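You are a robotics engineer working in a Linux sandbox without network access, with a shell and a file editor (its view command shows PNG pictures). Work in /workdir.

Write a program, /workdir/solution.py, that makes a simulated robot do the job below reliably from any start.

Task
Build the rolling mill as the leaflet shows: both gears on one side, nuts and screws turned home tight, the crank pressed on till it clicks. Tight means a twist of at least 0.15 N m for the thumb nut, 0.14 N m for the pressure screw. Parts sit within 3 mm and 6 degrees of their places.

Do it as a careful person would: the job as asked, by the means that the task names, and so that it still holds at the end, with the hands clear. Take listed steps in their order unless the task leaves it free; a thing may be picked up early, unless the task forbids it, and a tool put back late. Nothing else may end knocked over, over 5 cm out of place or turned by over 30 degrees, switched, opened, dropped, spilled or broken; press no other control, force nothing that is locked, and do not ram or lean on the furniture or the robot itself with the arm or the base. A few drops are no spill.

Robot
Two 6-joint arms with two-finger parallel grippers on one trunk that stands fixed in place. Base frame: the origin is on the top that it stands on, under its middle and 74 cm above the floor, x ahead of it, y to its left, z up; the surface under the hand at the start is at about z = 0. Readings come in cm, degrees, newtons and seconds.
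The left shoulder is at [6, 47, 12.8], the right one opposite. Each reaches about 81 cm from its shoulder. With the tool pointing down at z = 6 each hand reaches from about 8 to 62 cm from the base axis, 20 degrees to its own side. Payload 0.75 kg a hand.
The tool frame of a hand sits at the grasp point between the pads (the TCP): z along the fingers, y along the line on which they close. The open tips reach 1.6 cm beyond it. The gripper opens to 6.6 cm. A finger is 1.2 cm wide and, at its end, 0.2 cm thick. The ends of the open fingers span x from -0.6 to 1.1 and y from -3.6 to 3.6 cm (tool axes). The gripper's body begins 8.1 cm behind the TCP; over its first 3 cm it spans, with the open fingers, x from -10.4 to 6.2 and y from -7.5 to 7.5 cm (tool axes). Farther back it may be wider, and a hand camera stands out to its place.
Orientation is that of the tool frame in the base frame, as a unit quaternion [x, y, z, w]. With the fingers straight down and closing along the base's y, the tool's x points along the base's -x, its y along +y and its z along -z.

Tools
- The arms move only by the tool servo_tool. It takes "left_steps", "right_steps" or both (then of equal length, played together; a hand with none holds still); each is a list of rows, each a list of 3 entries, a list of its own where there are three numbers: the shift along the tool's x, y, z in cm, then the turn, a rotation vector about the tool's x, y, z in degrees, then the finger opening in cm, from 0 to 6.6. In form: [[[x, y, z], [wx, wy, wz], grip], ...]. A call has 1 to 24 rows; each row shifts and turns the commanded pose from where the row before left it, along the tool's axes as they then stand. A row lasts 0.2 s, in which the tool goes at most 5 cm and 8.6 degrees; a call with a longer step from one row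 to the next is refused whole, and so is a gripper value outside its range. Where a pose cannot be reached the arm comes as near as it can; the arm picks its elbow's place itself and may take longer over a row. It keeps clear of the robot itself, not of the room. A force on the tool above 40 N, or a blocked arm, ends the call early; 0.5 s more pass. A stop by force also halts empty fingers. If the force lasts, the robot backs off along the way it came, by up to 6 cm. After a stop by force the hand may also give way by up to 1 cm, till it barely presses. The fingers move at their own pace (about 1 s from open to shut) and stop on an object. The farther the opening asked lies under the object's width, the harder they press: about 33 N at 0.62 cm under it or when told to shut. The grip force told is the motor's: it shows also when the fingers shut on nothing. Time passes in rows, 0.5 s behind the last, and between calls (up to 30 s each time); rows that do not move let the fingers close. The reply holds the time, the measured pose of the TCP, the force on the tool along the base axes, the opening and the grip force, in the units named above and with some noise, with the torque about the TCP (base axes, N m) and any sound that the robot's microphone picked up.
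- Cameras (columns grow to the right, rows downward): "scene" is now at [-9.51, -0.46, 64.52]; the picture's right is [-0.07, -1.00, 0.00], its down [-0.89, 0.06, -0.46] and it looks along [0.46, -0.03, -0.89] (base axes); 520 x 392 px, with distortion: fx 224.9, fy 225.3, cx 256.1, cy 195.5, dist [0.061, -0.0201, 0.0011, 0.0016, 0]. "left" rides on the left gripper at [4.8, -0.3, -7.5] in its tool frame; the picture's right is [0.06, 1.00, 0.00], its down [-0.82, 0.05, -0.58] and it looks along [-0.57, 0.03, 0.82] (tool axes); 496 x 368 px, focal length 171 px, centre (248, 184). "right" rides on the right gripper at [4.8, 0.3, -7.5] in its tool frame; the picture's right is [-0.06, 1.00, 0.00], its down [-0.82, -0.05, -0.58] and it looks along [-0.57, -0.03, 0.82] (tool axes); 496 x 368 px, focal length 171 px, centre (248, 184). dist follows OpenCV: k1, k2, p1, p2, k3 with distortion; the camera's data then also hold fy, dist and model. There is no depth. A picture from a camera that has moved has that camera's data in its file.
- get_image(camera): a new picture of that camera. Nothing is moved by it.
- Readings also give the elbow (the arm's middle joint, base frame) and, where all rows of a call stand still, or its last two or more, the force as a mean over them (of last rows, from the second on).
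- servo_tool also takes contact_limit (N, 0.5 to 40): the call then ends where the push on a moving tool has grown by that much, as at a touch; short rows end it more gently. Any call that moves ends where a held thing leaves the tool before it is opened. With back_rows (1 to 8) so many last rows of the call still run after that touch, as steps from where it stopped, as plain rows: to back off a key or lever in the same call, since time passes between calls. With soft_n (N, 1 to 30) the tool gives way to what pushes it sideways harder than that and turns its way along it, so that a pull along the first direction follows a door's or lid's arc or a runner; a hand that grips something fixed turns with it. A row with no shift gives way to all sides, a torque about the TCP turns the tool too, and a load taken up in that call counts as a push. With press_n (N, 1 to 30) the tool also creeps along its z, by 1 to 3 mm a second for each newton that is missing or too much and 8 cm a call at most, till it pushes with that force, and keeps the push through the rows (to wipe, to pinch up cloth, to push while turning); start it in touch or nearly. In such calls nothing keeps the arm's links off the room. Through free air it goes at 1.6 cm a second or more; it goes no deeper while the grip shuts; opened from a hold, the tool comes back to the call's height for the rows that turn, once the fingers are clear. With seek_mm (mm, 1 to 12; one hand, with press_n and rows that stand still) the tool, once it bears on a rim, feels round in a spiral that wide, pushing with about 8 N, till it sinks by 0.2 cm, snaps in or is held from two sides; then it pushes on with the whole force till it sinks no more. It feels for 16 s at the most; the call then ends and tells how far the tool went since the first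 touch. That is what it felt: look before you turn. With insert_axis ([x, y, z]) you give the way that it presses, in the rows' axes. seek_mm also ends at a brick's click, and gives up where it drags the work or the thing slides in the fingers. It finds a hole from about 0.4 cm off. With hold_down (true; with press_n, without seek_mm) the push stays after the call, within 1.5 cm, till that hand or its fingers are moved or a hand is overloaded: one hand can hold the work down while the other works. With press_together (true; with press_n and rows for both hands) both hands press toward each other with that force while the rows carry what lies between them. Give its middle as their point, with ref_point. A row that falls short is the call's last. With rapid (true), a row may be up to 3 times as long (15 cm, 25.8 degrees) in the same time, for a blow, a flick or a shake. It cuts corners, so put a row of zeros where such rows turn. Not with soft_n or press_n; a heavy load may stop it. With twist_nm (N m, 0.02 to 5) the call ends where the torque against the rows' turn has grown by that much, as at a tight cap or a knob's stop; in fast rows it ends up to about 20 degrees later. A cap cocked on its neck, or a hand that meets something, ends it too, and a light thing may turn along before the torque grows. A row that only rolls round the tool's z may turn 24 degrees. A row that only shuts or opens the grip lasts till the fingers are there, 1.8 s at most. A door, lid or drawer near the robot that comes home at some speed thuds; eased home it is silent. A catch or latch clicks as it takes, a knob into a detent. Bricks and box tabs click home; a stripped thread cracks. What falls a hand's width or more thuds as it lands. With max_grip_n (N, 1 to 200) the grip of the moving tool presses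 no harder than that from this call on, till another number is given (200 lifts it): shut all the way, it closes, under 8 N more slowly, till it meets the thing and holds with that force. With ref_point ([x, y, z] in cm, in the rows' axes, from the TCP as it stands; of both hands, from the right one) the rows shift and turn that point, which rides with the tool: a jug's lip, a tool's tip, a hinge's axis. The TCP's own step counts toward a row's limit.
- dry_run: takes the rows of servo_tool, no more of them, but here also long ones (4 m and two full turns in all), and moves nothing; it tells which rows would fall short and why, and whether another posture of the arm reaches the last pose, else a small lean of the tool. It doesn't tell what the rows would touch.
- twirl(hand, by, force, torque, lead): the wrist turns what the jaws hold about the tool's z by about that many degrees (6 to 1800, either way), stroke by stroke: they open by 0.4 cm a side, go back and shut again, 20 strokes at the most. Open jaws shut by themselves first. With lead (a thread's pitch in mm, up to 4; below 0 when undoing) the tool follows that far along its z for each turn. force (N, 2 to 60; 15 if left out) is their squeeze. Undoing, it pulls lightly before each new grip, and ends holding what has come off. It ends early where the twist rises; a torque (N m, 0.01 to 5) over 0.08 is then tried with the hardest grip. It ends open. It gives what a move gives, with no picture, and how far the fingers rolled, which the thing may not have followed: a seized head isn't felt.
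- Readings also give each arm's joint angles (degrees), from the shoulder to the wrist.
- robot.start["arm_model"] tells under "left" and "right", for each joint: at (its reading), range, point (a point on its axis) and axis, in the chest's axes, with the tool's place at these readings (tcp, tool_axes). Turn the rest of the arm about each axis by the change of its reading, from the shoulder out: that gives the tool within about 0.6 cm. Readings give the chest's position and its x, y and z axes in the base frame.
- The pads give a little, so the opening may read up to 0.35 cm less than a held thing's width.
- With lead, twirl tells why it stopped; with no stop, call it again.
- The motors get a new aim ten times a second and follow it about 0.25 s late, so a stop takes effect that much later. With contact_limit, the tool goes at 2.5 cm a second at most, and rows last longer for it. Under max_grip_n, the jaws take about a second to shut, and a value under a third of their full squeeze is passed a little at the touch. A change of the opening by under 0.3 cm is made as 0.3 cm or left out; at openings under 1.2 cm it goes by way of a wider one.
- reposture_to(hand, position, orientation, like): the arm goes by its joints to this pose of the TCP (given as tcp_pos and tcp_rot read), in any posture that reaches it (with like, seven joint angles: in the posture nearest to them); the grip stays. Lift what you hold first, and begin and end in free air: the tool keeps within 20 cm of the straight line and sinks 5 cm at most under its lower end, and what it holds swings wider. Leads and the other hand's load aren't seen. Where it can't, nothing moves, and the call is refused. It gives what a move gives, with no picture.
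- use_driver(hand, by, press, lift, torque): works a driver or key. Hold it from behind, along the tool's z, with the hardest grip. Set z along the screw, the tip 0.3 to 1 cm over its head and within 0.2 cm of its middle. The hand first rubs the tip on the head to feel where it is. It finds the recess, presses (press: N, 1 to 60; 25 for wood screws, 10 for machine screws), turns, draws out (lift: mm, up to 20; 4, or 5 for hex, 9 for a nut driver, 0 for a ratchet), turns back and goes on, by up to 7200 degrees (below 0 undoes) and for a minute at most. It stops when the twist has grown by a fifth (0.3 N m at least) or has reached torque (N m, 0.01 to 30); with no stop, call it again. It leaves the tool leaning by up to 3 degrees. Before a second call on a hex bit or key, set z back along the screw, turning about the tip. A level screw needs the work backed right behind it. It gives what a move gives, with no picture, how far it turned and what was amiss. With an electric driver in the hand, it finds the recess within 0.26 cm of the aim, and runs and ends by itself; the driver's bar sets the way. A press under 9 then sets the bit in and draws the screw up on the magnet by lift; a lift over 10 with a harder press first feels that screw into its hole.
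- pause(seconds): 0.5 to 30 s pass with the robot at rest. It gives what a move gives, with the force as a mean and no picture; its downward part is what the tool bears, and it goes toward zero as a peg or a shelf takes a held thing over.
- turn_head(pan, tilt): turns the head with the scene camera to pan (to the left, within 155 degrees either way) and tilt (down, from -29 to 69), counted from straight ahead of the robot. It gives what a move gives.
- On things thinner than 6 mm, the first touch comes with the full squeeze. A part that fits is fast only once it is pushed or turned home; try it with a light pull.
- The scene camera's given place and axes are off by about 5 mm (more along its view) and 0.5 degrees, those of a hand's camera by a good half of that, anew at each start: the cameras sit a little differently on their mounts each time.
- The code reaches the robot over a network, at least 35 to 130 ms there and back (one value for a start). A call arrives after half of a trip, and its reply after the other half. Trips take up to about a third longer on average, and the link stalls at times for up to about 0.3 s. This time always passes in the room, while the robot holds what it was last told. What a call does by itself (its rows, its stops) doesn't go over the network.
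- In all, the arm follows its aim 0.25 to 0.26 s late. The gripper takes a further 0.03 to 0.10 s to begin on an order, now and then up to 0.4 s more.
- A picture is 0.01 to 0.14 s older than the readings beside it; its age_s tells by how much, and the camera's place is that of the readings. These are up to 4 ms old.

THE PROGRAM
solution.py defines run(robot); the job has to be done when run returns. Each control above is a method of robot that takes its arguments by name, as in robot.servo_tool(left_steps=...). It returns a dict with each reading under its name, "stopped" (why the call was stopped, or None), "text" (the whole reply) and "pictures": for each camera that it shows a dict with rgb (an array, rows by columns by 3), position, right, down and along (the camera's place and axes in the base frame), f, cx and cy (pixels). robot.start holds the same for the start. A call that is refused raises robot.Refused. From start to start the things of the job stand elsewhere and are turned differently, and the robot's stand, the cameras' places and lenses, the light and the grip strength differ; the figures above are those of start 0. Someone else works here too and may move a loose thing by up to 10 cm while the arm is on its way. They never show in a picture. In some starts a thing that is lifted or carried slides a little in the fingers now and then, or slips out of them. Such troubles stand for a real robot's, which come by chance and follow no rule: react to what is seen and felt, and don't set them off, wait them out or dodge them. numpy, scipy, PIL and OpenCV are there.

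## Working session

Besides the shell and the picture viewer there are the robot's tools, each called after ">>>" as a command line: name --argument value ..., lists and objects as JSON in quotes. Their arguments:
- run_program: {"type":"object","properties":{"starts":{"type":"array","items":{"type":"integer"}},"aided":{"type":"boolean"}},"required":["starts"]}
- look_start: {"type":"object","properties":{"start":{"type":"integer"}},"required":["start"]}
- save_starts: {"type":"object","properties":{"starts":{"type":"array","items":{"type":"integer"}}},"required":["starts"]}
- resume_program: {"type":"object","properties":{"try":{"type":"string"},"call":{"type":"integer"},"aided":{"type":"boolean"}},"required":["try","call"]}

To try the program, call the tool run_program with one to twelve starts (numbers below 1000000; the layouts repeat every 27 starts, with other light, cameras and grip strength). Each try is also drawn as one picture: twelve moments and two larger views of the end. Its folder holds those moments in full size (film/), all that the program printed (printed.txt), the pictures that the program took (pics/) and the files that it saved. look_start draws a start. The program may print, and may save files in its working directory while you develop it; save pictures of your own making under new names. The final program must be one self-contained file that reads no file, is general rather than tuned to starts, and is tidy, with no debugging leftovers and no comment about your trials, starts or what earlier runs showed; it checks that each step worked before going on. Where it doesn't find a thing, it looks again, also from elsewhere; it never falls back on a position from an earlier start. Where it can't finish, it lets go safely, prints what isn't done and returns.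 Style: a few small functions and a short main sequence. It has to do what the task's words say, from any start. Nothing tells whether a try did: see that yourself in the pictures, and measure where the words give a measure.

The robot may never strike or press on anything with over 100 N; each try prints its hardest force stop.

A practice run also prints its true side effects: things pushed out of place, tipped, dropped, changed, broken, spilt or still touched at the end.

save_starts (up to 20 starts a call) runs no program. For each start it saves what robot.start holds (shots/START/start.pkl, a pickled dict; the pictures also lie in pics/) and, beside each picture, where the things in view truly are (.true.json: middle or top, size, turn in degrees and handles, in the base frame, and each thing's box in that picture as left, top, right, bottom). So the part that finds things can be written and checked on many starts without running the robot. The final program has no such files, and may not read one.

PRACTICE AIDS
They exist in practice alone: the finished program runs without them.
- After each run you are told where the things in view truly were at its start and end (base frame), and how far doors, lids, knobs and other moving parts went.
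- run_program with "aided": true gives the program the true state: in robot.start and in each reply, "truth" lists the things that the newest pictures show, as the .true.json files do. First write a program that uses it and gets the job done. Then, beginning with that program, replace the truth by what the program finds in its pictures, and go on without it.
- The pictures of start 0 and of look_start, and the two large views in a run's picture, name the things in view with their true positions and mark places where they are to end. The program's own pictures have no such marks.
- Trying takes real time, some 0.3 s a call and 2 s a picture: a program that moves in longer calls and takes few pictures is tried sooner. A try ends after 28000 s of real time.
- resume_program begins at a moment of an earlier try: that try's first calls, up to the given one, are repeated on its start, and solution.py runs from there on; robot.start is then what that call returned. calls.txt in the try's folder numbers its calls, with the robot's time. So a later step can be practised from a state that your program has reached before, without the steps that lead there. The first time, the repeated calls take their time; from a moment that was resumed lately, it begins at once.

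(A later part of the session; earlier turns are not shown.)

```bash
cd /workdir; cat src/g_bench.py src/h_skills.py
```

```text
# ---------------------------------------------------------------- the bench

Step = namedtuple('Step', 'kind place out rest')  # in the frame's axes; a part is let go `rest` along its way out
STEPS = [
    Step('bearing', shift(0, -4.4, 7), 8.6 * Z, .5), Step('bearing', shift(0, 4.4, 7), 8.6 * Z, .5),
    Step('drive roller', shift(0, 0, 8.7), 3.3 * Z, .2),
    Step('bearing', shift(0, -4.4, 10.4), 5.2 * Z, .1), Step('bearing', shift(0, 4.4, 10.4), 5.2 * Z, .1),
    Step('top roller', shift(0, 0, 12.1), 3.3 * Z, .2),
    Step('block', shift(0, -4.4, 12.8), 1.8 * Z, .2), Step('block', shift(0, 4.4, 12.8), 1.8 * Z, .2),
    Step('bridge', shift(0, 0, 15.6), 2.2 * Z, 0),
    Step('nut', shift(2.6, -4.4, 17), .8 * Z, .5), Step('nut', shift(-2.6, 4.4, 17), .8 * Z, .5),
    Step('screw', shift(0, -4.4, 15), 2.4 * Z, .7), Step('screw', shift(0, 4.4, 15), 2.4 * Z, .7),
    Step('crank', shift(0, -6.2, 8.65) @ turn(x=90) @ turn(z=-90), -1.5 * Y, .3),
]
SURVEY_VIEWS = [(9, 6, 0), (9, -6, 0), (0, -6, 0), (0, 6, 0), (-9, 2, 0), (-10, -6, 0), (-7, -6, 90), (-5, 4, 70),
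                (0, 0, -170), (5, 5, -90), (5, -6, -90)]
FRAME_VIEWS = [(4.5, 22, 17, 100, 0), (0, 17, 13, 90, 10), (0, 14, 22, 60, 10), (0, 4.4, 22.5, 0, 0),
               (0, 4.4, 22, 90, 0), (0, 4.4, 22, 160, 0)]


class Bench:
    """The arms and what is known of the table: the big things, the loose parts and the steps that are done."""

    def __init__(self, robot):
        self.robot, self.arms = robot, [Arm(robot, 'left'), Arm(robot, 'right')]
        self.fixtures = {kind: Thing(kind, pose()) for kind in ('table', 'robot')}
        self.loose, self.done, self.last_seen = [], [], {}

    @property
    def frame(self):
        return self.fixtures['frame']

    def built(self):
        return [Thing(step.kind, self.frame.T @ step.place) for step in self.done]

    def things(self):
        return [*self.fixtures.values(), *self.built(), *self.loose]

    def room(self, arm=None, without=None):
        hands = [Thing('hand', other.tool, shape=hand(round(other.opening, 1))) for other in self.arms
                 if arm and other is not arm]
        return Room([thing for thing in self.things() if thing is not without] + hands)

    def arm_near(self, point):
        return min(self.arms, key=lambda arm: norm(arm.shoulder - point))

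    # Getting about.

    def travel(self, arm, goal):
        for _ in range(3):
            way = plan_way(arm, self.room(arm), goal, max(arm.opening, arm.grip), arm.load)
            if all(arm.go(T, step=2 if arm.load else 3) for T in way):
                return arm.check_load()
            arm.check_load()
        raise Trouble(f'something stops the {arm.side} arm')

    def park(self, arm):
        place = down(27, arm.sign * 32, 24, -arm.sign * 40)
        if norm(arm.tool[:3, 3] - place[:3, 3]) > 4:
            self.travel(arm, place)

    def take_turn(self, arm):
        for other in self.arms:
            if other is not arm and abs(other.tool[1, 3]) < 30:
                self.park(other)

    def views(self, arm, poses):
        """Pictures from those of the tool poses that the arm can get to."""
        self.take_turn(arm)
        for T in poses:
            if self.room(arm).arm_gap(arm, arm.joints_for(T), arm.grip) > 1:
                self.travel(arm, T)
                yield arm.look()

    # Looking.

    def overview(self):
        """Finds the big things with the scene camera, whose place the robot's own base plates tell."""
        picture = Picture(self.robot.get_image(camera='scene')['pictures']['scene'])
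        base = fit([picture], SHAPES['robot'], pose(), (.5, .5, .5, .008, .008, .008), (5, 4, 3, 2, 1.5, 1, 1), pivot=pose())
        picture.T = inv(base.T) @ picture.T
        picture.read_colours(picture.wood_tone())
        for kind in FIXTURES:
            seen, old = find_fixture(kind, picture), self.fixtures.get(kind)
            if not old or seen.score > score([picture], old.shape, fit([picture], old.shape, old.T, LEVEL)) + .05:
                self.fixtures[kind] = seen

    def frame_views(self, arm):
        return [self.frame.T @ down(x, arm.sign * y, z, -arm.sign * heading, lean) for x, y, z, heading, lean in FRAME_VIEWS]

    def calibrate(self, arm):
        """Learns where the hand truly is from pictures of the frame."""
        arm.find_mount()
        frame = self.frame
        for picture in self.views(arm, self.frame_views(arm)):
            seen = refind(frame, [picture], [3 / (1 + len(arm.sightings))] * 3)
            if seen.match > .45:
                arm.calibrate(picture.q, frame.T @ inv(seen.T) @ picture.T, frame.centre)
        if len(arm.sightings) < 3:
            raise Trouble(f'the {arm.side} hand does not find the frame')

    def parts(self, kind):
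        return [thing for thing in self.loose if thing.kind == kind]

    def missing(self, kind):
        return [step.kind for step in STEPS[len(self.done):]].count(kind) - len(self.parts(kind))

    def survey(self, points):
        """Looks round these points, forgets the parts that are gone and finds those that are missing."""
        pictures = []
        for point in points:
            arm = self.arm_near(point)
            arm.grip = OPEN
            for x, y, heading in SURVEY_VIEWS:
                poses = [down(point[0] + x, point[1] - arm.sign * y, z, -arm.sign * heading) for z in (12, 17, 25)]
                pictures += islice(self.views(arm, poses), 1)
        self.loose = [thing for thing in self.loose if not is_gone(thing, pictures)]
        for kind in LOOKS:
            if 'roller' in kind and self.missing('drive roller') and self.missing('top roller'):
                self.loose += name_rollers(find('top roller', 2, pictures, self.things()), pictures)
            elif self.missing(kind):
                self.loose += find(kind, self.missing(kind), pictures, self.things())

    def search(self, kind):
        """Looks farther and farther from where something was lost till it has such a part."""
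        boards = [thing.centre for name, thing in self.fixtures.items() if 'board' in name]
        elsewhere = [np.array([x, y, 0]) for x in (31, 12) for y in (-26, -8, 8, 26)]
        last = self.last_seen.get(kind, self.fixtures['fittings board'].centre)
        for point in [last] + sorted(boards + elsewhere, key=lambda p: norm(p - last)):
            if not self.parts(kind):
                self.survey([point])
        if not self.parts(kind):
            raise Trouble(f'no {kind} is to be seen')

    def examine(self, arm, thing):
        """Measures a loose part anew from close by. Gives the pictures."""
        x, y, z = thing.centre + Z * (5.5 + thing.shape.radius)
        poses = [down(x, y, z + up, -arm.sign * heading, lean) @ shift(x=back)
                 for up, lean, back in ((-1, 0, 4), (0, 0, 0), (2, 25, 0), (2, -25, 4))
                 for heading in (0, 90, -90, 170, 45, -45, 135, -135)]
        arm.grip, self.last_seen[thing.kind] = OPEN, thing.centre
        pictures = list(islice(self.views(arm, poses), 3))
        seen = identify(thing.kind, pictures, move(thing.T, LOOKS[thing.kind].mark), thing.T)
        if seen.score < .25:
            self.loose.remove(thing)
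            raise Trouble(f'the {thing.kind} is not where it was')
        thing.T, thing.score = seen.T, seen.score
        return pictures


# ---------------------------------------------------------------- handling parts

SEARCH = [(0, 0), (0, 0), (.11, 0), (-.11, 0), (0, .08), (0, -.08), (.22, 0), (-.22, 0), (.35, 0), (-.35, 0)]


def pick(bench, carry, thing, pictures):
    """Takes a loose part, after a last look at it from just before the fingers."""
    arm, grip, alike = carry.arm, carry.grip, inv(thing.T) @ carry.start.T
    bench.take_turn(arm)
    arm.grip = min(carry.start.opening, OPEN)
    bench.travel(arm, carry.start.T @ grip.G @ shift(z=-5))
    picture = arm.look()
    thing.T = fit([picture] * 3 + pictures, thing.shape, thing.T, (.2, .2, .1, 1e-4, 1e-4, .02), (3, 2, 1.5, 1)).T
    bench.loose.remove(thing)
    if contrast([picture], thing.shape, thing.T) < .2:
        raise Trouble(f'the {thing.kind} is not where it was')
    tool = thing.T @ alike @ grip.G
    arm.go(tool @ shift(z=-3), step=1.5)
    arm.go(tool @ shift(z=-1.5), step=1)
    arm.go(tool, step=.7)
    G = inv(arm.tool) @ thing.T @ alike
    arm.set_grip(0, max_grip_n=200)
    arm.load, arm.width = Thing(thing.kind, squared(G, grip)), grip.width
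    if not arm.holds(grip.width):
        let_go(arm, carry.start.opening)
        raise Trouble(f'the fingers miss the {thing.kind}')
    arm.go(shift(z=1.5) @ tool, step=.6, free=False)
    arm.go(shift(z=4) @ tool, step=1)
    arm.check_load()
    measure_load(arm, arm.look())


def squared(G, grip):
    """The pose G of a part in the hand, after the pads have centred and squared it."""
    d = untwist(pose(-PAD) @ G @ grip.G @ pose(PAD)) * [1, 0, 1, 0, 1, 0]
    return pose(PAD) @ twist(d) @ pose(-PAD) @ inv(grip.G)


def measure_load(arm, picture):
    """Finds how the part lies in the fingers. It counts as slid or turned between the pads only on clear evidence."""
    load, pads = arm.load, picture.tool @ pose(PAD)
    T = picture.tool @ load.T
    sway = .03 if load.kind in ('screw', 'crank') else 1e-4
    same = fit([picture], load.shape, T, (.1, .1, .05, sway, sway, sway), (3, 2, 1.5, 1), pivot=pads)
    slides = [pads @ shift(x, 0, z) @ turn(y=a) @ inv(pads) @ T for x, z, a in RNG.normal(0, (.3, .4, 7), (24, 3))]
    slid = max((fit([picture], load.shape, S, (.4, .1, .4, sway, .1, sway), (6, 4, 3, 2, 1.5, 1), pivot=pads)
                for S in slides), key=lambda f: f.match + f.evidence)
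    load.T = inv(picture.tool) @ (slid if slid.match + slid.evidence > same.match + same.evidence + .2 else same).T


def let_go(arm, opening):
    tool = arm.tool
    arm.set_grip(opening)
    arm.load = None
    arm.go(tool @ shift(z=-2), step=.7, free=False)
    arm.go(tool @ shift(z=-5), step=1.5)


def put_down(bench, arm, T):
    bench.travel(arm, shift(z=3) @ T @ inv(arm.load.T))
    measure_load(arm, arm.look())
    thing, tool = Thing(arm.load.kind, T), T @ inv(arm.load.T)
    arm.go(shift(z=1.2) @ tool, step=1)
    arm.go(shift(z=-.2) @ tool, step=.4, free=False)
    arm.check_load()
    bench.loose.append(thing)
    let_go(arm, arm.width + 1.4)
    return thing


def set_aside(bench, arm):
    """Lowers what the hand holds onto a free spot of the table, tilted as it is."""
    room, load, turned = bench.room(arm), arm.load, pose(R=arm.tool[:3, :3])
    for spot, yaw in product(free_spots(load.kind, room, arm.tool[:3, 3]), (0, 45, -45, 90, -90)):
        T = pose(spot + .3 * Z) @ turn(z=yaw) @ lying(load.shape, turned @ load.T)
        if Site(load.kind, T, 3 * Z, room).clearance(arm, T @ inv(load.T), arm.opening + 1.4) > .1:
            bench.travel(arm, shift(z=3) @ T @ inv(load.T))
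            arm.go(T @ inv(load.T), step=.6, free=False)
            bench.last_seen[load.kind] = spot
            return let_go(arm, arm.opening + 1.4)
    raise Trouble(f'there is no room for the {load.kind}')


def choose(bench, step, parts):
    """The part to take, its carry and whether that goes straight to its place or to a stopover."""
    goal = goal_site(bench, step)
    sources = [Site(part.kind, part.T, 3 * Z, bench.room(without=part), (1.4, .7)) for part in parts]
    direct = [plan_carry(bench.arms, source, goal, 50) for source in sources]
    best = np.argmin([carry.cost for carry in direct])
    for k in np.argsort([norm(part.centre - goal.T[:3, 3]) - 20 * part.T[2, 2] for part in parts]):
        carry = plan_stopover(bench.arms, sources[k], goal, direct[best].cost - 1.5) if direct[best].cost > 2.5 else Carry(0)
        if carry.arm:
            return parts[k], carry, False
        if direct[best].arm:
            return parts[best], direct[best], True
    raise Trouble(f'no hand can get at a {step.kind}')


def goal_site(bench, step):
    way = bench.frame.T[:3, :3] @ unit(step.out)
    return Site(step.kind, pose(way * step.rest) @ bench.frame.T @ step.place,
                way * (norm(step.out) - step.rest + 2), bench.room(), alike=step.kind == 'crank' and spins(Z, 15))


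def fetch(bench, step):
    """Gets a part into a hand that can take it to its place. Gives the carry."""
    bench.search(step.kind)
    part, carry, direct = choose(bench, step, bench.parts(step.kind))
    for _ in range(4):
        pictures = bench.examine(carry.arm, part)
        part, carry, direct = choose(bench, step, [part])
        pick(bench, carry, part, pictures)
        if direct:
            return carry
        part = put_down(bench, carry.arm, carry.end.T)
        part, carry, direct = choose(bench, step, [part])
    raise Trouble(f'the {step.kind} does not come to lie right')


def sight(bench, arm, picture):
    """Measures how the part lies in the fingers. Gives the picture and where the frame stands as this hand sees it."""
    frame, others = bench.frame, bench.built()
    if arm.load:
        measure_load(arm, picture)
        others.append(Thing(arm.load.kind, picture.tool @ arm.load.T))
    same = fit([picture], frame.shape, frame.T, (.15, .15, .05, .003, .003, .01), others=others, pivot=frame.T @ shift(z=15))
    moved = refind(frame, [picture], (1, 1, 0), spread=LEVEL, others=others)
    if moved.match > max(same.match + .2, .55) and moved.evidence > same.evidence:
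        frame.T, same = moved.T, moved
    if same.match < .4:
        raise Trouble('the frame is not where it was')
    return picture, same.T


def insert(bench, step, carry):
    """Leads the held part into its place. Where it lands on a rim, it is lifted and aimed anew."""
    arm, entry, frame = carry.arm, norm(step.out), bench.frame.T
    place = step.place @ inv(goal_site(bench, step).T) @ carry.end.T
    miss = np.zeros(3)

    def tool(height):
        return frame @ pose(unit(step.out) * height + miss) @ place @ inv(arm.load.T)

    def height():
        return ((inv(frame) @ arm.tool @ arm.load.T)[:3, 3] - place[:3, 3]) @ unit(step.out)

    room, above = bench.room(), [tool(entry + h) for h in range(2, 7)]
    bench.travel(arm, max(above, key=lambda T: min(1, room.arm_gap(arm, arm.joints_for(T), arm.width, arm.load))))
    for aside in SEARCH:
        miss = axes((0, 0, 0), step.out, frame[:3, :3].T @ arm.tool[:3, 1])[:3, :2] @ aside
        arm.go(tool(entry + 1), step=1)
        arm.check_load()
        _, frame = sight(bench, arm, arm.look())
        arm.aim_at(tool(entry + .25), -frame[:3, :3] @ unit(step.out))
        for depth in (.15, .8):
            arm.go(tool(entry - depth), step=.4, free=False)
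        if entry - height() > min(.35, (entry - step.rest) / 2):
            break
        arm.go(tool(entry + .5), step=1, free=False)
    else:
        raise Trouble(f'the {step.kind} does not go in')
    for h in np.arange(step.rest - .1, entry - .8, 2)[::-1]:
        arm.go(tool(h), step=.7, free=False, contact_limit=20)
        if height() > h + .6:
            arm.go(tool(entry + 1), step=1, free=False)
            raise Trouble(f'the {step.kind} sticks')
    arm.check_load()
    bench.last_seen[step.kind] = arm.tool[:3, 3]
    let_go(arm, arm.width + .8)
```

```bash
cd /workdir; cat src/i_fasten.py src/y_main.py src/z_run.py src/dev.py exp/h.py exp/full.py
```

```text
# ---------------------------------------------------------------- checking and fastening

def seat(bench, step, sights):
    """How far out of its place a part stands in these sights, and how clearly it shows."""
    frame, shape, out = bench.frame, SHAPES[step.kind], unit(step.out)
    for picture, seen in sights:
        picture.T = frame.T @ inv(seen) @ picture.T
    pictures, along = [picture for picture, _ in sights], frame.T @ axes(step.place[:3, 3], out, X)
    sway = .3 if step.kind == 'crank' else 1e-4
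    fits = [fit(pictures, shape, frame.T @ pose(out * h) @ step.place, (.05, .05, .3, sway / 3, sway / 3, sway),
                (4, 3, 2, 1.5, 1), [frame] + bench.built()[:-1], along) for h in np.arange(0, norm(step.out), .4)]
    best = max(fits, key=lambda f: score(pictures, shape, f))
    return (inv(along) @ best.T)[2, 3], best, contrast(pictures, shape, best.T)


def inspect(bench, step):
    """Looks at a place from the side and from above. Tells whether the part is in it."""
    arm = bench.arm_near((bench.frame.T @ step.place)[:3, 3])
    arm.grip = OPEN
    sights = [sight(bench, arm, picture) for picture in bench.views(arm, bench.frame_views(arm)[1:4])]
    height, found, colour = seat(bench, step, sights)
    return judge(bench, step, height, found, colour)


KNOBS = {'nut': (2.2, 2.35), 'screw': (3., 6.5)}  # the knob's width and the tool's height over the part's place


def regrip(bench, arm, step, roll, offset=(0, 0, 0)):
    """Opens, rolls the wrist back and shuts on the knob. Gives the part's height."""
    width, up = KNOBS[step.kind]
    arm.set_grip(width + 1.6)
    arm.roll(roll - np.degrees(arm.goal[5]))
    picture, frame = sight(bench, arm, arm.look())
    tool = axes(move(frame @ step.place, up * Z), -Z, arm.tool[:3, 1]) @ pose(offset)
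    if norm(arm.offset(tool) * [1, 1, .6]) > .15:
        arm.aim_at(tool, -Z, .07)
    arm.set_grip(0, max_grip_n=200)
    if not arm.holds(width):
        raise Trouble(f'the {step.kind} is not between the fingers')
    return seat(bench, step, [(picture, frame)])[0]


def snug(bench, arm, step):
    """A short stroke with the knob deep in the pads. Gives the highest twist."""
    across = bench.frame.T @ down(*step.place[:3, 3], heading=12)
    regrip(bench, arm, step, np.degrees(arm.joints_for(across)[5]), (-PAD[0], 0, .35))
    slack, highest = arm.twist(), 0
    for _ in range(10):
        if highest < .32:
            arm.roll(2.5)
            highest = max(highest, arm.twist() - slack)
    return highest


def screw_home(bench, step):
    """Turns a nut or screw down, stroke by stroke, and pulls it tight."""
    (width, up), place = KNOBS[step.kind], (bench.frame.T @ step.place)[:3, 3]
    arm = bench.arm_near(place)
    arm.grip = width + 1.6
    bench.take_turn(arm)
    bench.travel(arm, down(*place + (up + 3) * Z, -arm.sign * 60))
    for _ in range(12):
        height = regrip(bench, arm, step, -165)
        if not arm.roll(330, 14, twist_nm=.15) and height < .35:
            break
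    else:
        raise Trouble(f'the {step.kind} does not come home')
    twists = [snug(bench, arm, step)]
    while len(twists) < 3 and twists[-1] < .28:
        twists.append(snug(bench, arm, step))
    let_go(arm, width + 1.6)
    if twists[-1] < .18:
        raise Trouble(f'the {step.kind} is not tight')


def set_fingertips(bench, arm, point, way):
    """Brings the shut fingertips up to a point, leaning so as to push along `way`. Gives that pose."""
    poses = [axes(point - .45 * way, slope * way - Z, side * np.cross(way, Z)) @ pose(-TIP)
             for slope in (.7, 1, .5) for side in (1, -1)]
    room = bench.room(arm)
    tool = max(poses, key=lambda T: min(1.5, room.arm_gap(arm, arm.joints_for(pose(-2 * way) @ T), 0)))
    arm.grip = 0
    bench.travel(arm, pose(-3 * way) @ tool)
    arm.go(pose(-1.5 * way) @ tool, step=.7)
    arm.go(pose(-.6 * way) @ tool, step=.4)
    return tool


def press_home(bench, step):
    """The right hand presses on the crank's hub while the left hand backs the gear at the shaft's other end."""
    (left, right), frame = bench.arms, bench.frame.T
    ways = {left: -frame[:3, 1], right: frame[:3, 1]}
    tools = {arm: set_fingertips(bench, arm, move(frame, (0, y, 8.65)), ways[arm]) for arm, y in ((left, 7.3), (right, -8.7))}
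    leads = {arm: -.6 * ways[arm] for arm in ways}
    for _ in range(70):
        arm = left if left.offset(tools[left]) @ ways[left] < 0 else right
        astray = np.cross(ways[arm], np.cross(arm.offset(tools[arm]), ways[arm]))
        leads[arm] += .15 * ways[arm] - np.clip(.5 * astray, -.15, .15)
        stopped = not arm.go(pose(leads[arm]) @ tools[arm], free=False)
        left.note(arm.reply)
        clicked = any(sound in arm.reply['text'] for sound in ('snap', 'click'))
        if clicked or stopped or ways[right] @ right.reply['right_force'] < -37:
            break
    for share, back in ((.5, 0), (0, .6), (0, 3)):
        for arm in (right, left):
            arm.go(pose(share * leads[arm] - back * ways[arm]) @ tools[arm], step=.7, free=False)
    if not clicked:
        raise Trouble('the crank does not click')


# ---------------------------------------------------------------- the job

FASTENINGS = {'nut': screw_home, 'screw': screw_home, 'crank': press_home}


def clear_hands(bench):
    """Lays down whatever the hands hold and takes them out of the way."""
    for arm in bench.arms:
        if arm.load:
            set_aside(bench, arm)
        elif arm.grip < arm.opening - .3:
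            let_go(arm, arm.opening + 1.2)
    for arm in sorted(bench.arms, key=lambda arm: -arm.tool[2, 3]):
        bench.park(arm)


def prepare(bench, again):
    for arm in bench.arms:
        bench.calibrate(arm)
    bench.survey([thing.centre for kind, thing in bench.fixtures.items() if 'board' in kind])


def assemble(bench, again, number):
    step, before, after = STEPS[number], STEPS[:number], STEPS[:number + 1]
    bench.done = after
    if not (again and inspect(bench, step)):
        bench.done = before
        insert(bench, step, fetch(bench, step))
        bench.done = after
        if not inspect(bench, step):
            raise Trouble(f'the {step.kind} is not in its place')
    if step.kind in FASTENINGS:
        FASTENINGS[step.kind](bench, step)


def persist(bench, action, *details):
    """Tries something several times. In between, the hands are cleared and the table is looked over anew."""
    for attempt in range(8):
        try:
            if attempt or action is prepare:
                clear_hands(bench)
                bench.overview()
            return action(bench, attempt > 0, *details)
        except (Trouble, bench.robot.Refused) as trouble:
            print('Hitch:', trouble)
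    raise Trouble('too many hitches')


def run(robot):
    bench = Bench(robot)
    bench.overview()
    try:
        persist(bench, prepare)
        for number in range(len(STEPS)):
            persist(bench, assemble, number)
        print('The mill is built.')
    except Trouble:
        print('Not done:', ', '.join(step.kind for step in STEPS[len(bench.done):]))
    try:
        persist(bench, lambda bench, again: clear_hands(bench))
    except Trouble:
        print('Not done: the hands are not parked')

# ================================================================ development helpers
import pickle, time, os
np.set_printoptions(suppress=True, linewidth=200, precision=2)
def show(T):
    d=untwist(T); return np.r_[d[:3],np.degrees(d[3:])].round(2)
def draw(pic,items=(),scale=3,crop=None,gamma=0.7,others=()):
    im=(255*(pic.rgb[:,:,::-1]/255.)**gamma).astype(np.uint8); im=cv2.resize(im,None,fx=scale,fy=scale,interpolation=cv2.INTER_CUBIC); U=[]
    for i,(shape,T) in enumerate(items):
        shape=SHAPES[shape] if isinstance(shape,str) else shape
        _,uv,n,rim=pic.outline(shape,T,others); U.append(uv)
        for u in uv: cv2.circle(im,tuple(np.round(((u+.5)*scale-.5)*16).astype(int)),10,[(0,0,255),(0,255,0),(255,0,255),(255,255,0)][i%4],-1,cv2.LINE_AA,4)
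    if crop is True:
        U=U[0]; lo,hi=(U.min(0),U.max(0)) if len(U) else (np.zeros(2),np.ones(2)*50)
        crop=np.r_[lo-20,hi+20].clip(0)
    if crop is not None:
        c=(np.array(crop)*scale).astype(int); im=im[c[1]:c[3],c[0]:c[2]]
    return cv2.rotate(im,cv2.ROTATE_180) if not pic.dist.any() else im
def tile(ims,out,cols=4,size=400,tall=None):
    R=[]; tall=tall or size
    for im in ims:
        s=min(size/im.shape[1],tall/im.shape[0]); x=cv2.resize(im,None,fx=s,fy=s,interpolation=cv2.INTER_AREA)[:tall,:size]; t=np.zeros((tall,size,3),np.uint8); t[:x.shape[0],:x.shape[1]]=x; R.append(t)
    while len(R)%cols: R.append(np.zeros((tall,size,3),np.uint8))
    cv2.imwrite(out,np.vstack([np.hstack(R[i:i+cols]) for i in range(0,len(R),cols)]))
def save_arms(name,*arms,**extra):
    pickle.dump(([{k:v for k,v in a.__dict__.items() if k not in('robot','reply')} for a in arms],extra),open(name,'wb'))
def load_arms(name,robot):
    states,extra=pickle.load(open(name,'rb')); arms=[]
    for s in states:
        a=Arm.__new__(Arm); a.__dict__.update(s); a.robot=robot; arms.append(a)
    return arms,extra
class Counter:
    def __init__(s,robot): s.r=robot; s.n=0; s.start=robot.start; s.Refused=robot.Refused; s.truth=robot.start.get('truth')
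    def __getattr__(s,name):
        f=getattr(s.r,name)
        def g(**k):
            s.n+=1; r=f(**k)
            if r.get('truth'): s.truth=r['truth']
            return r
        return g
def said(r):
    return ' | '.join(l for l in r['text'].split('\n') if not l.startswith(('left_','right_','chest','head pan','t:')) and 'joints allow' not in l)[:600]
F0=shift(17.5,2,0)
def save_bench(name,b,**extra):
    th=lambda t:t and (t.kind,t.T,t.score)
    arms=[{k:(th(v) if k=='load' else v) for k,v in a.__dict__.items() if k not in('robot','reply')} for a in b.arms]
    rest={k:v for k,v in b.__dict__.items() if k not in('robot','arms','fixtures','loose','done')}
    pickle.dump(dict(arms=arms,fixtures=[th(t) for t in b.fixtures.values()],loose=[th(t) for t in b.loose],done=len(b.done),rest=rest,extra=extra),open(name,'wb'))
def load_bench(name,robot=None):
    s=pickle.load(open(name,'rb')); b=Bench.__new__(Bench); b.robot=robot; b.arms=[]
    for d in s['arms']:
        a=Arm.__new__(Arm); a.__dict__.update(d); a.robot=robot; a.load=a.load and Thing(*a.load); b.arms.append(a)
        if robot: a.note(robot.start)
    b.fixtures={t[0]:Thing(*t) for t in s['fixtures']}; b.loose=[Thing(*t) for t in s['loose']]; b.done=STEPS[:s['done']]; b.__dict__.update(s['rest']); b.extra=s['extra']
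    return b
# ---- harness: logging wrappers
LOG=[]; STATE={}
def now(): return f"[{STATE['robot'].n} t{STATE['robot'].t:.0f} cpu{time.process_time():.0f}]"
class Spy(Counter):
    t=0
    def __getattr__(s,name):
        f=getattr(s.r,name)
        def g(**k):
            s.n+=1; r=f(**k); s.t=r.get('t',s.t)
            if r.get('truth'): s.truth=r['truth']
            x=said(r) if name!='get_image' else ''
            if r.get('stopped') or any(w in x for w in('sound','heard','short','click','thud','crack')): print('   !',now(),name,r.get('stopped'),x[:330])
            return r
        return g
def wrap(owner,name,before=None,after=None):
    f=owner[name] if isinstance(owner,dict) else getattr(owner,name)
    def g(*a,**k):
        if before: before(*a,**k)
        try: r=f(*a,**k)
        except Trouble as e: print('   TROUBLE in',name,now(),e); raise
        if after: after(r,*a,**k)
        return r
    if isinstance(owner,dict): owner[name]=g
    else: setattr(owner,name,g)
G_=globals()
NAMES={'bearing':'bronze bearing','block':'pressure block','bridge':'mill bridge','nut':'thumb nut','screw':'pressure screw','crank':'mill crank','frame':'mill frame'}
def true_near(c,kind):
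    L=STATE['robot'].truth or []; L=L['things'] if isinstance(L,dict) else L
    return min((t for t in L if t['name']==NAMES.get(kind,kind)),key=lambda t:norm(t['centre']-c),default=None)
def lean_(T): return angle(T[:3,2],-Z)
def note(items,tag): LOG[-1].setdefault('items',[]).extend([(k,np.array(T)) for k,T in items]); LOG[-1]['tag']=tag
def logpic(p,a):
    LOG.append(dict(n=STATE['robot'].n,side=a.side,jpg=cv2.imencode('.jpg',p.rgb,[1,97,cv2.IMWRITE_JPEG_SAMPLING_FACTOR,cv2.IMWRITE_JPEG_SAMPLING_FACTOR_444])[1],T=p.T,tool=p.tool,q=p.q,f=p.f,c=p.c,opening=a.opening,wood=a.wood,mount=a.mount,tag='',truth=STATE['robot'].truth,step=len(STATE['bench'].done) if 'bench' in STATE else -1))
wrap(Arm,'look',after=logpic)
wrap(Arm,'aim_at',after=lambda r,a,T,*x:print('   aimed',now(),a.offset(T)))
wrap(Bench,'overview',after=lambda r,b:print('overview',now(),*[f'{k} {show(t.T)[[0,1,5]]} {t.score:.2f}' for k,t in b.fixtures.items() if k in FIXTURES]))
wrap(Bench,'calibrate',after=lambda r,b,a:print('calibrated',now(),a.side,len(a.sightings),np.degrees(a.errors[:6]).round(1),a.errors[6:9]))
wrap(Bench,'survey',after=lambda r,b,p:print('survey',now(),*[f'{t.kind[:3]}{t.centre.round(1)}{t.score:.2f}' for t in b.loose]))
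def _ex(r,b,a,t): print('  examined',now(),a.side,t.kind,t.centre,'up',t.T[2,:3],round(t.score,2),len(r)); note([(t.kind,t.T)],'examine')
wrap(Bench,'examine',after=_ex)
def _pk(b,c,t,p): print('  pick',now(),c.arm.side,t.kind,'lean %.0f>%.0f cost %.1f'%(lean_(c.start.T@c.grip.G),lean_(c.end.T@c.grip.G),c.cost),'to',c.end.T[:3,3])
wrap(G_,'pick',before=_pk,after=lambda r,b,c,t,p:print('   picked',now(),c.arm.opening,'vs plan',show(c.grip.G@c.arm.load.T)))
def _ml0(a,p): STATE['G']=a.load.T.copy()
def _ml1(r,a,p):
    d=show(inv(STATE['G'])@a.load.T); note([(a.load.kind,p.tool@a.load.T)],'load')
    T=p.tool@a.load.T; t=true_near(move(T,a.load.shape.centre),a.load.kind)
    print('   load',now(),'moved',d,'est',move(T,a.load.shape.centre),'tilt %.1f'%angle(T[:3,2],Z),*(['TRUE',t['centre'],t['tilt'],t['yaw']] if t else []))
wrap(G_,'measure_load',_ml0,_ml1)
def _sg(r,b,a,p):
    r=r[1]; STATE['F']=r; note([('frame',r)],'sight')
    if a.load or r is b.frame.T: print('   sight',now(),'top',show(inv(F0@shift(z=15))@r@shift(z=15)),*(['FRAME MOVED',show(b.frame.T)] if r is b.frame.T else []))
wrap(G_,'sight',after=_sg)
wrap(G_,'let_go',before=lambda a,*x:print('   let go',now(),a.load and show(inv(STATE.get('F',F0))@a.tool@a.load.T),a.reply[a.side+'_force']))
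def _ho(r,b,st,S):
    t=true_near(move(r[1].T,SHAPES[st.kind].centre),st.kind); note([(st.kind,r[1].T)],'seat')
    print('   seat',now(),st.kind,len(S),'h%.2f m%.2f e%.2f c%.2f'%(r[0],r[1].match,r[1].evidence,r[2]),t and (t['centre'],t['yaw'],t['tilt']))
wrap(G_,'seat',after=_ho)
wrap(G_,'snug',after=lambda r,b,a,st:print('   snug',now(),round(r,3),a.reply[a.side+'_grip_force']))
wrap(G_,'set_aside',before=lambda b,a:print('  set aside',now(),a.side))
VERDICT=[]
def judge(b,st,h,f,c):
    fr=true_near(F0[:3,3],'frame'); F=shift(*fr['centre'][:2])@turn(z=(fr['yaw']+180)%180-90) if fr else F0
    c=move(F@st.place,SHAPES[st.kind].centre); t=true_near(c,st.kind); d=norm(t['centre']-c) if t else 99
    print('   JUDGE %.2f'%d); return d<(1.3 if st.kind=='crank' else 1. if st.kind in KNOBS else .5)
_go=Arm.go
def go_(a,*p,**k):
    r=_go(a,*p,**k)
    if STATE.get('press') and k.get('free') is False: print('     press',now(),a.side,move(inv(STATE['bench'].frame.T)@a.tool,TIP),a.reply[a.side+'_force'])
    return r
Arm.go=go_
wrap(G_,'set_fingertips',after=lambda r,b,a,*x:STATE.update(press=1))
def _as(r,b,again,k):
    st=STEPS[k]; STATE['press']=0
    f=true_near(F0[:3,3],'frame'); F=shift(*f['centre'][:2])@turn(z=(f['yaw']+180)%180-90) if f else F0
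    c=move(F@st.place,SHAPES[st.kind].centre); t=true_near(c,st.kind); d=norm(t['centre']-c) if t else 99
    VERDICT.append(f"{st.kind[:2]}{'' if d<.35 else '!%.1f'%d}"); print('   TRUE',t and t['centre'],'off %.2f'%d,'frame',f and (f['centre'],f['yaw'],f['tilt'])); checkpoint(b)
    if d>.6 and STATE.get('strict',True): raise SystemExit
wrap(G_,'assemble',after=_as)
wrap(G_,'prepare',after=lambda r,b,a:checkpoint(b))
def _ch(b):
    if STATE['robot'].n>3: checkpoint(b,'trouble'); VERDICT.append('(h)')
wrap(G_,'clear_hands',before=_ch)
def full(robot,resume=None,first=None,upto=14):
    import traceback,resource
    b=start(robot,resume); b.__dict__.setdefault('last_seen',{})
    try:
        if not resume: b.overview(); persist(b,prepare)
        for k in range(len(b.done) if first is None else first,upto): persist(b,assemble,k)
        for a in b.arms: b.park(a)
    except SystemExit: pass
    except Exception: traceback.print_exc(file=sys.stdout); checkpoint(b,'crash')
    finish(); print('RESULT',now(),*VERDICT,resource.getrusage(0).ru_maxrss//1024,'MB')
import sys,builtins
_out=open('log.txt','w')
def print(*a,**k):
    k.pop('flush',0); k.pop('file',0); builtins.print(*a,**k,file=_out,flush=True)
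    if a and str(a[0]).startswith(('RESULT','Hitch')): builtins.print(*a,**k)
def start(robot,resume=None):
    robot=STATE['robot']=Spy(robot)
    if resume:
        b=load_bench('/workdir/runs/'+resume,robot); robot.n=b.extra['n']
    else: b=Bench(robot)
    STATE['bench']=b; return b
def checkpoint(b,name=None):
    n=STATE['robot'].n; save_bench(f'c{n}.pkl',b,n=n); print('== checkpoint',name or len(b.done),now(),flush=True)
def finish(): pickle.dump(LOG,open('log.pkl','wb'))
def run(robot): full(robot)
```

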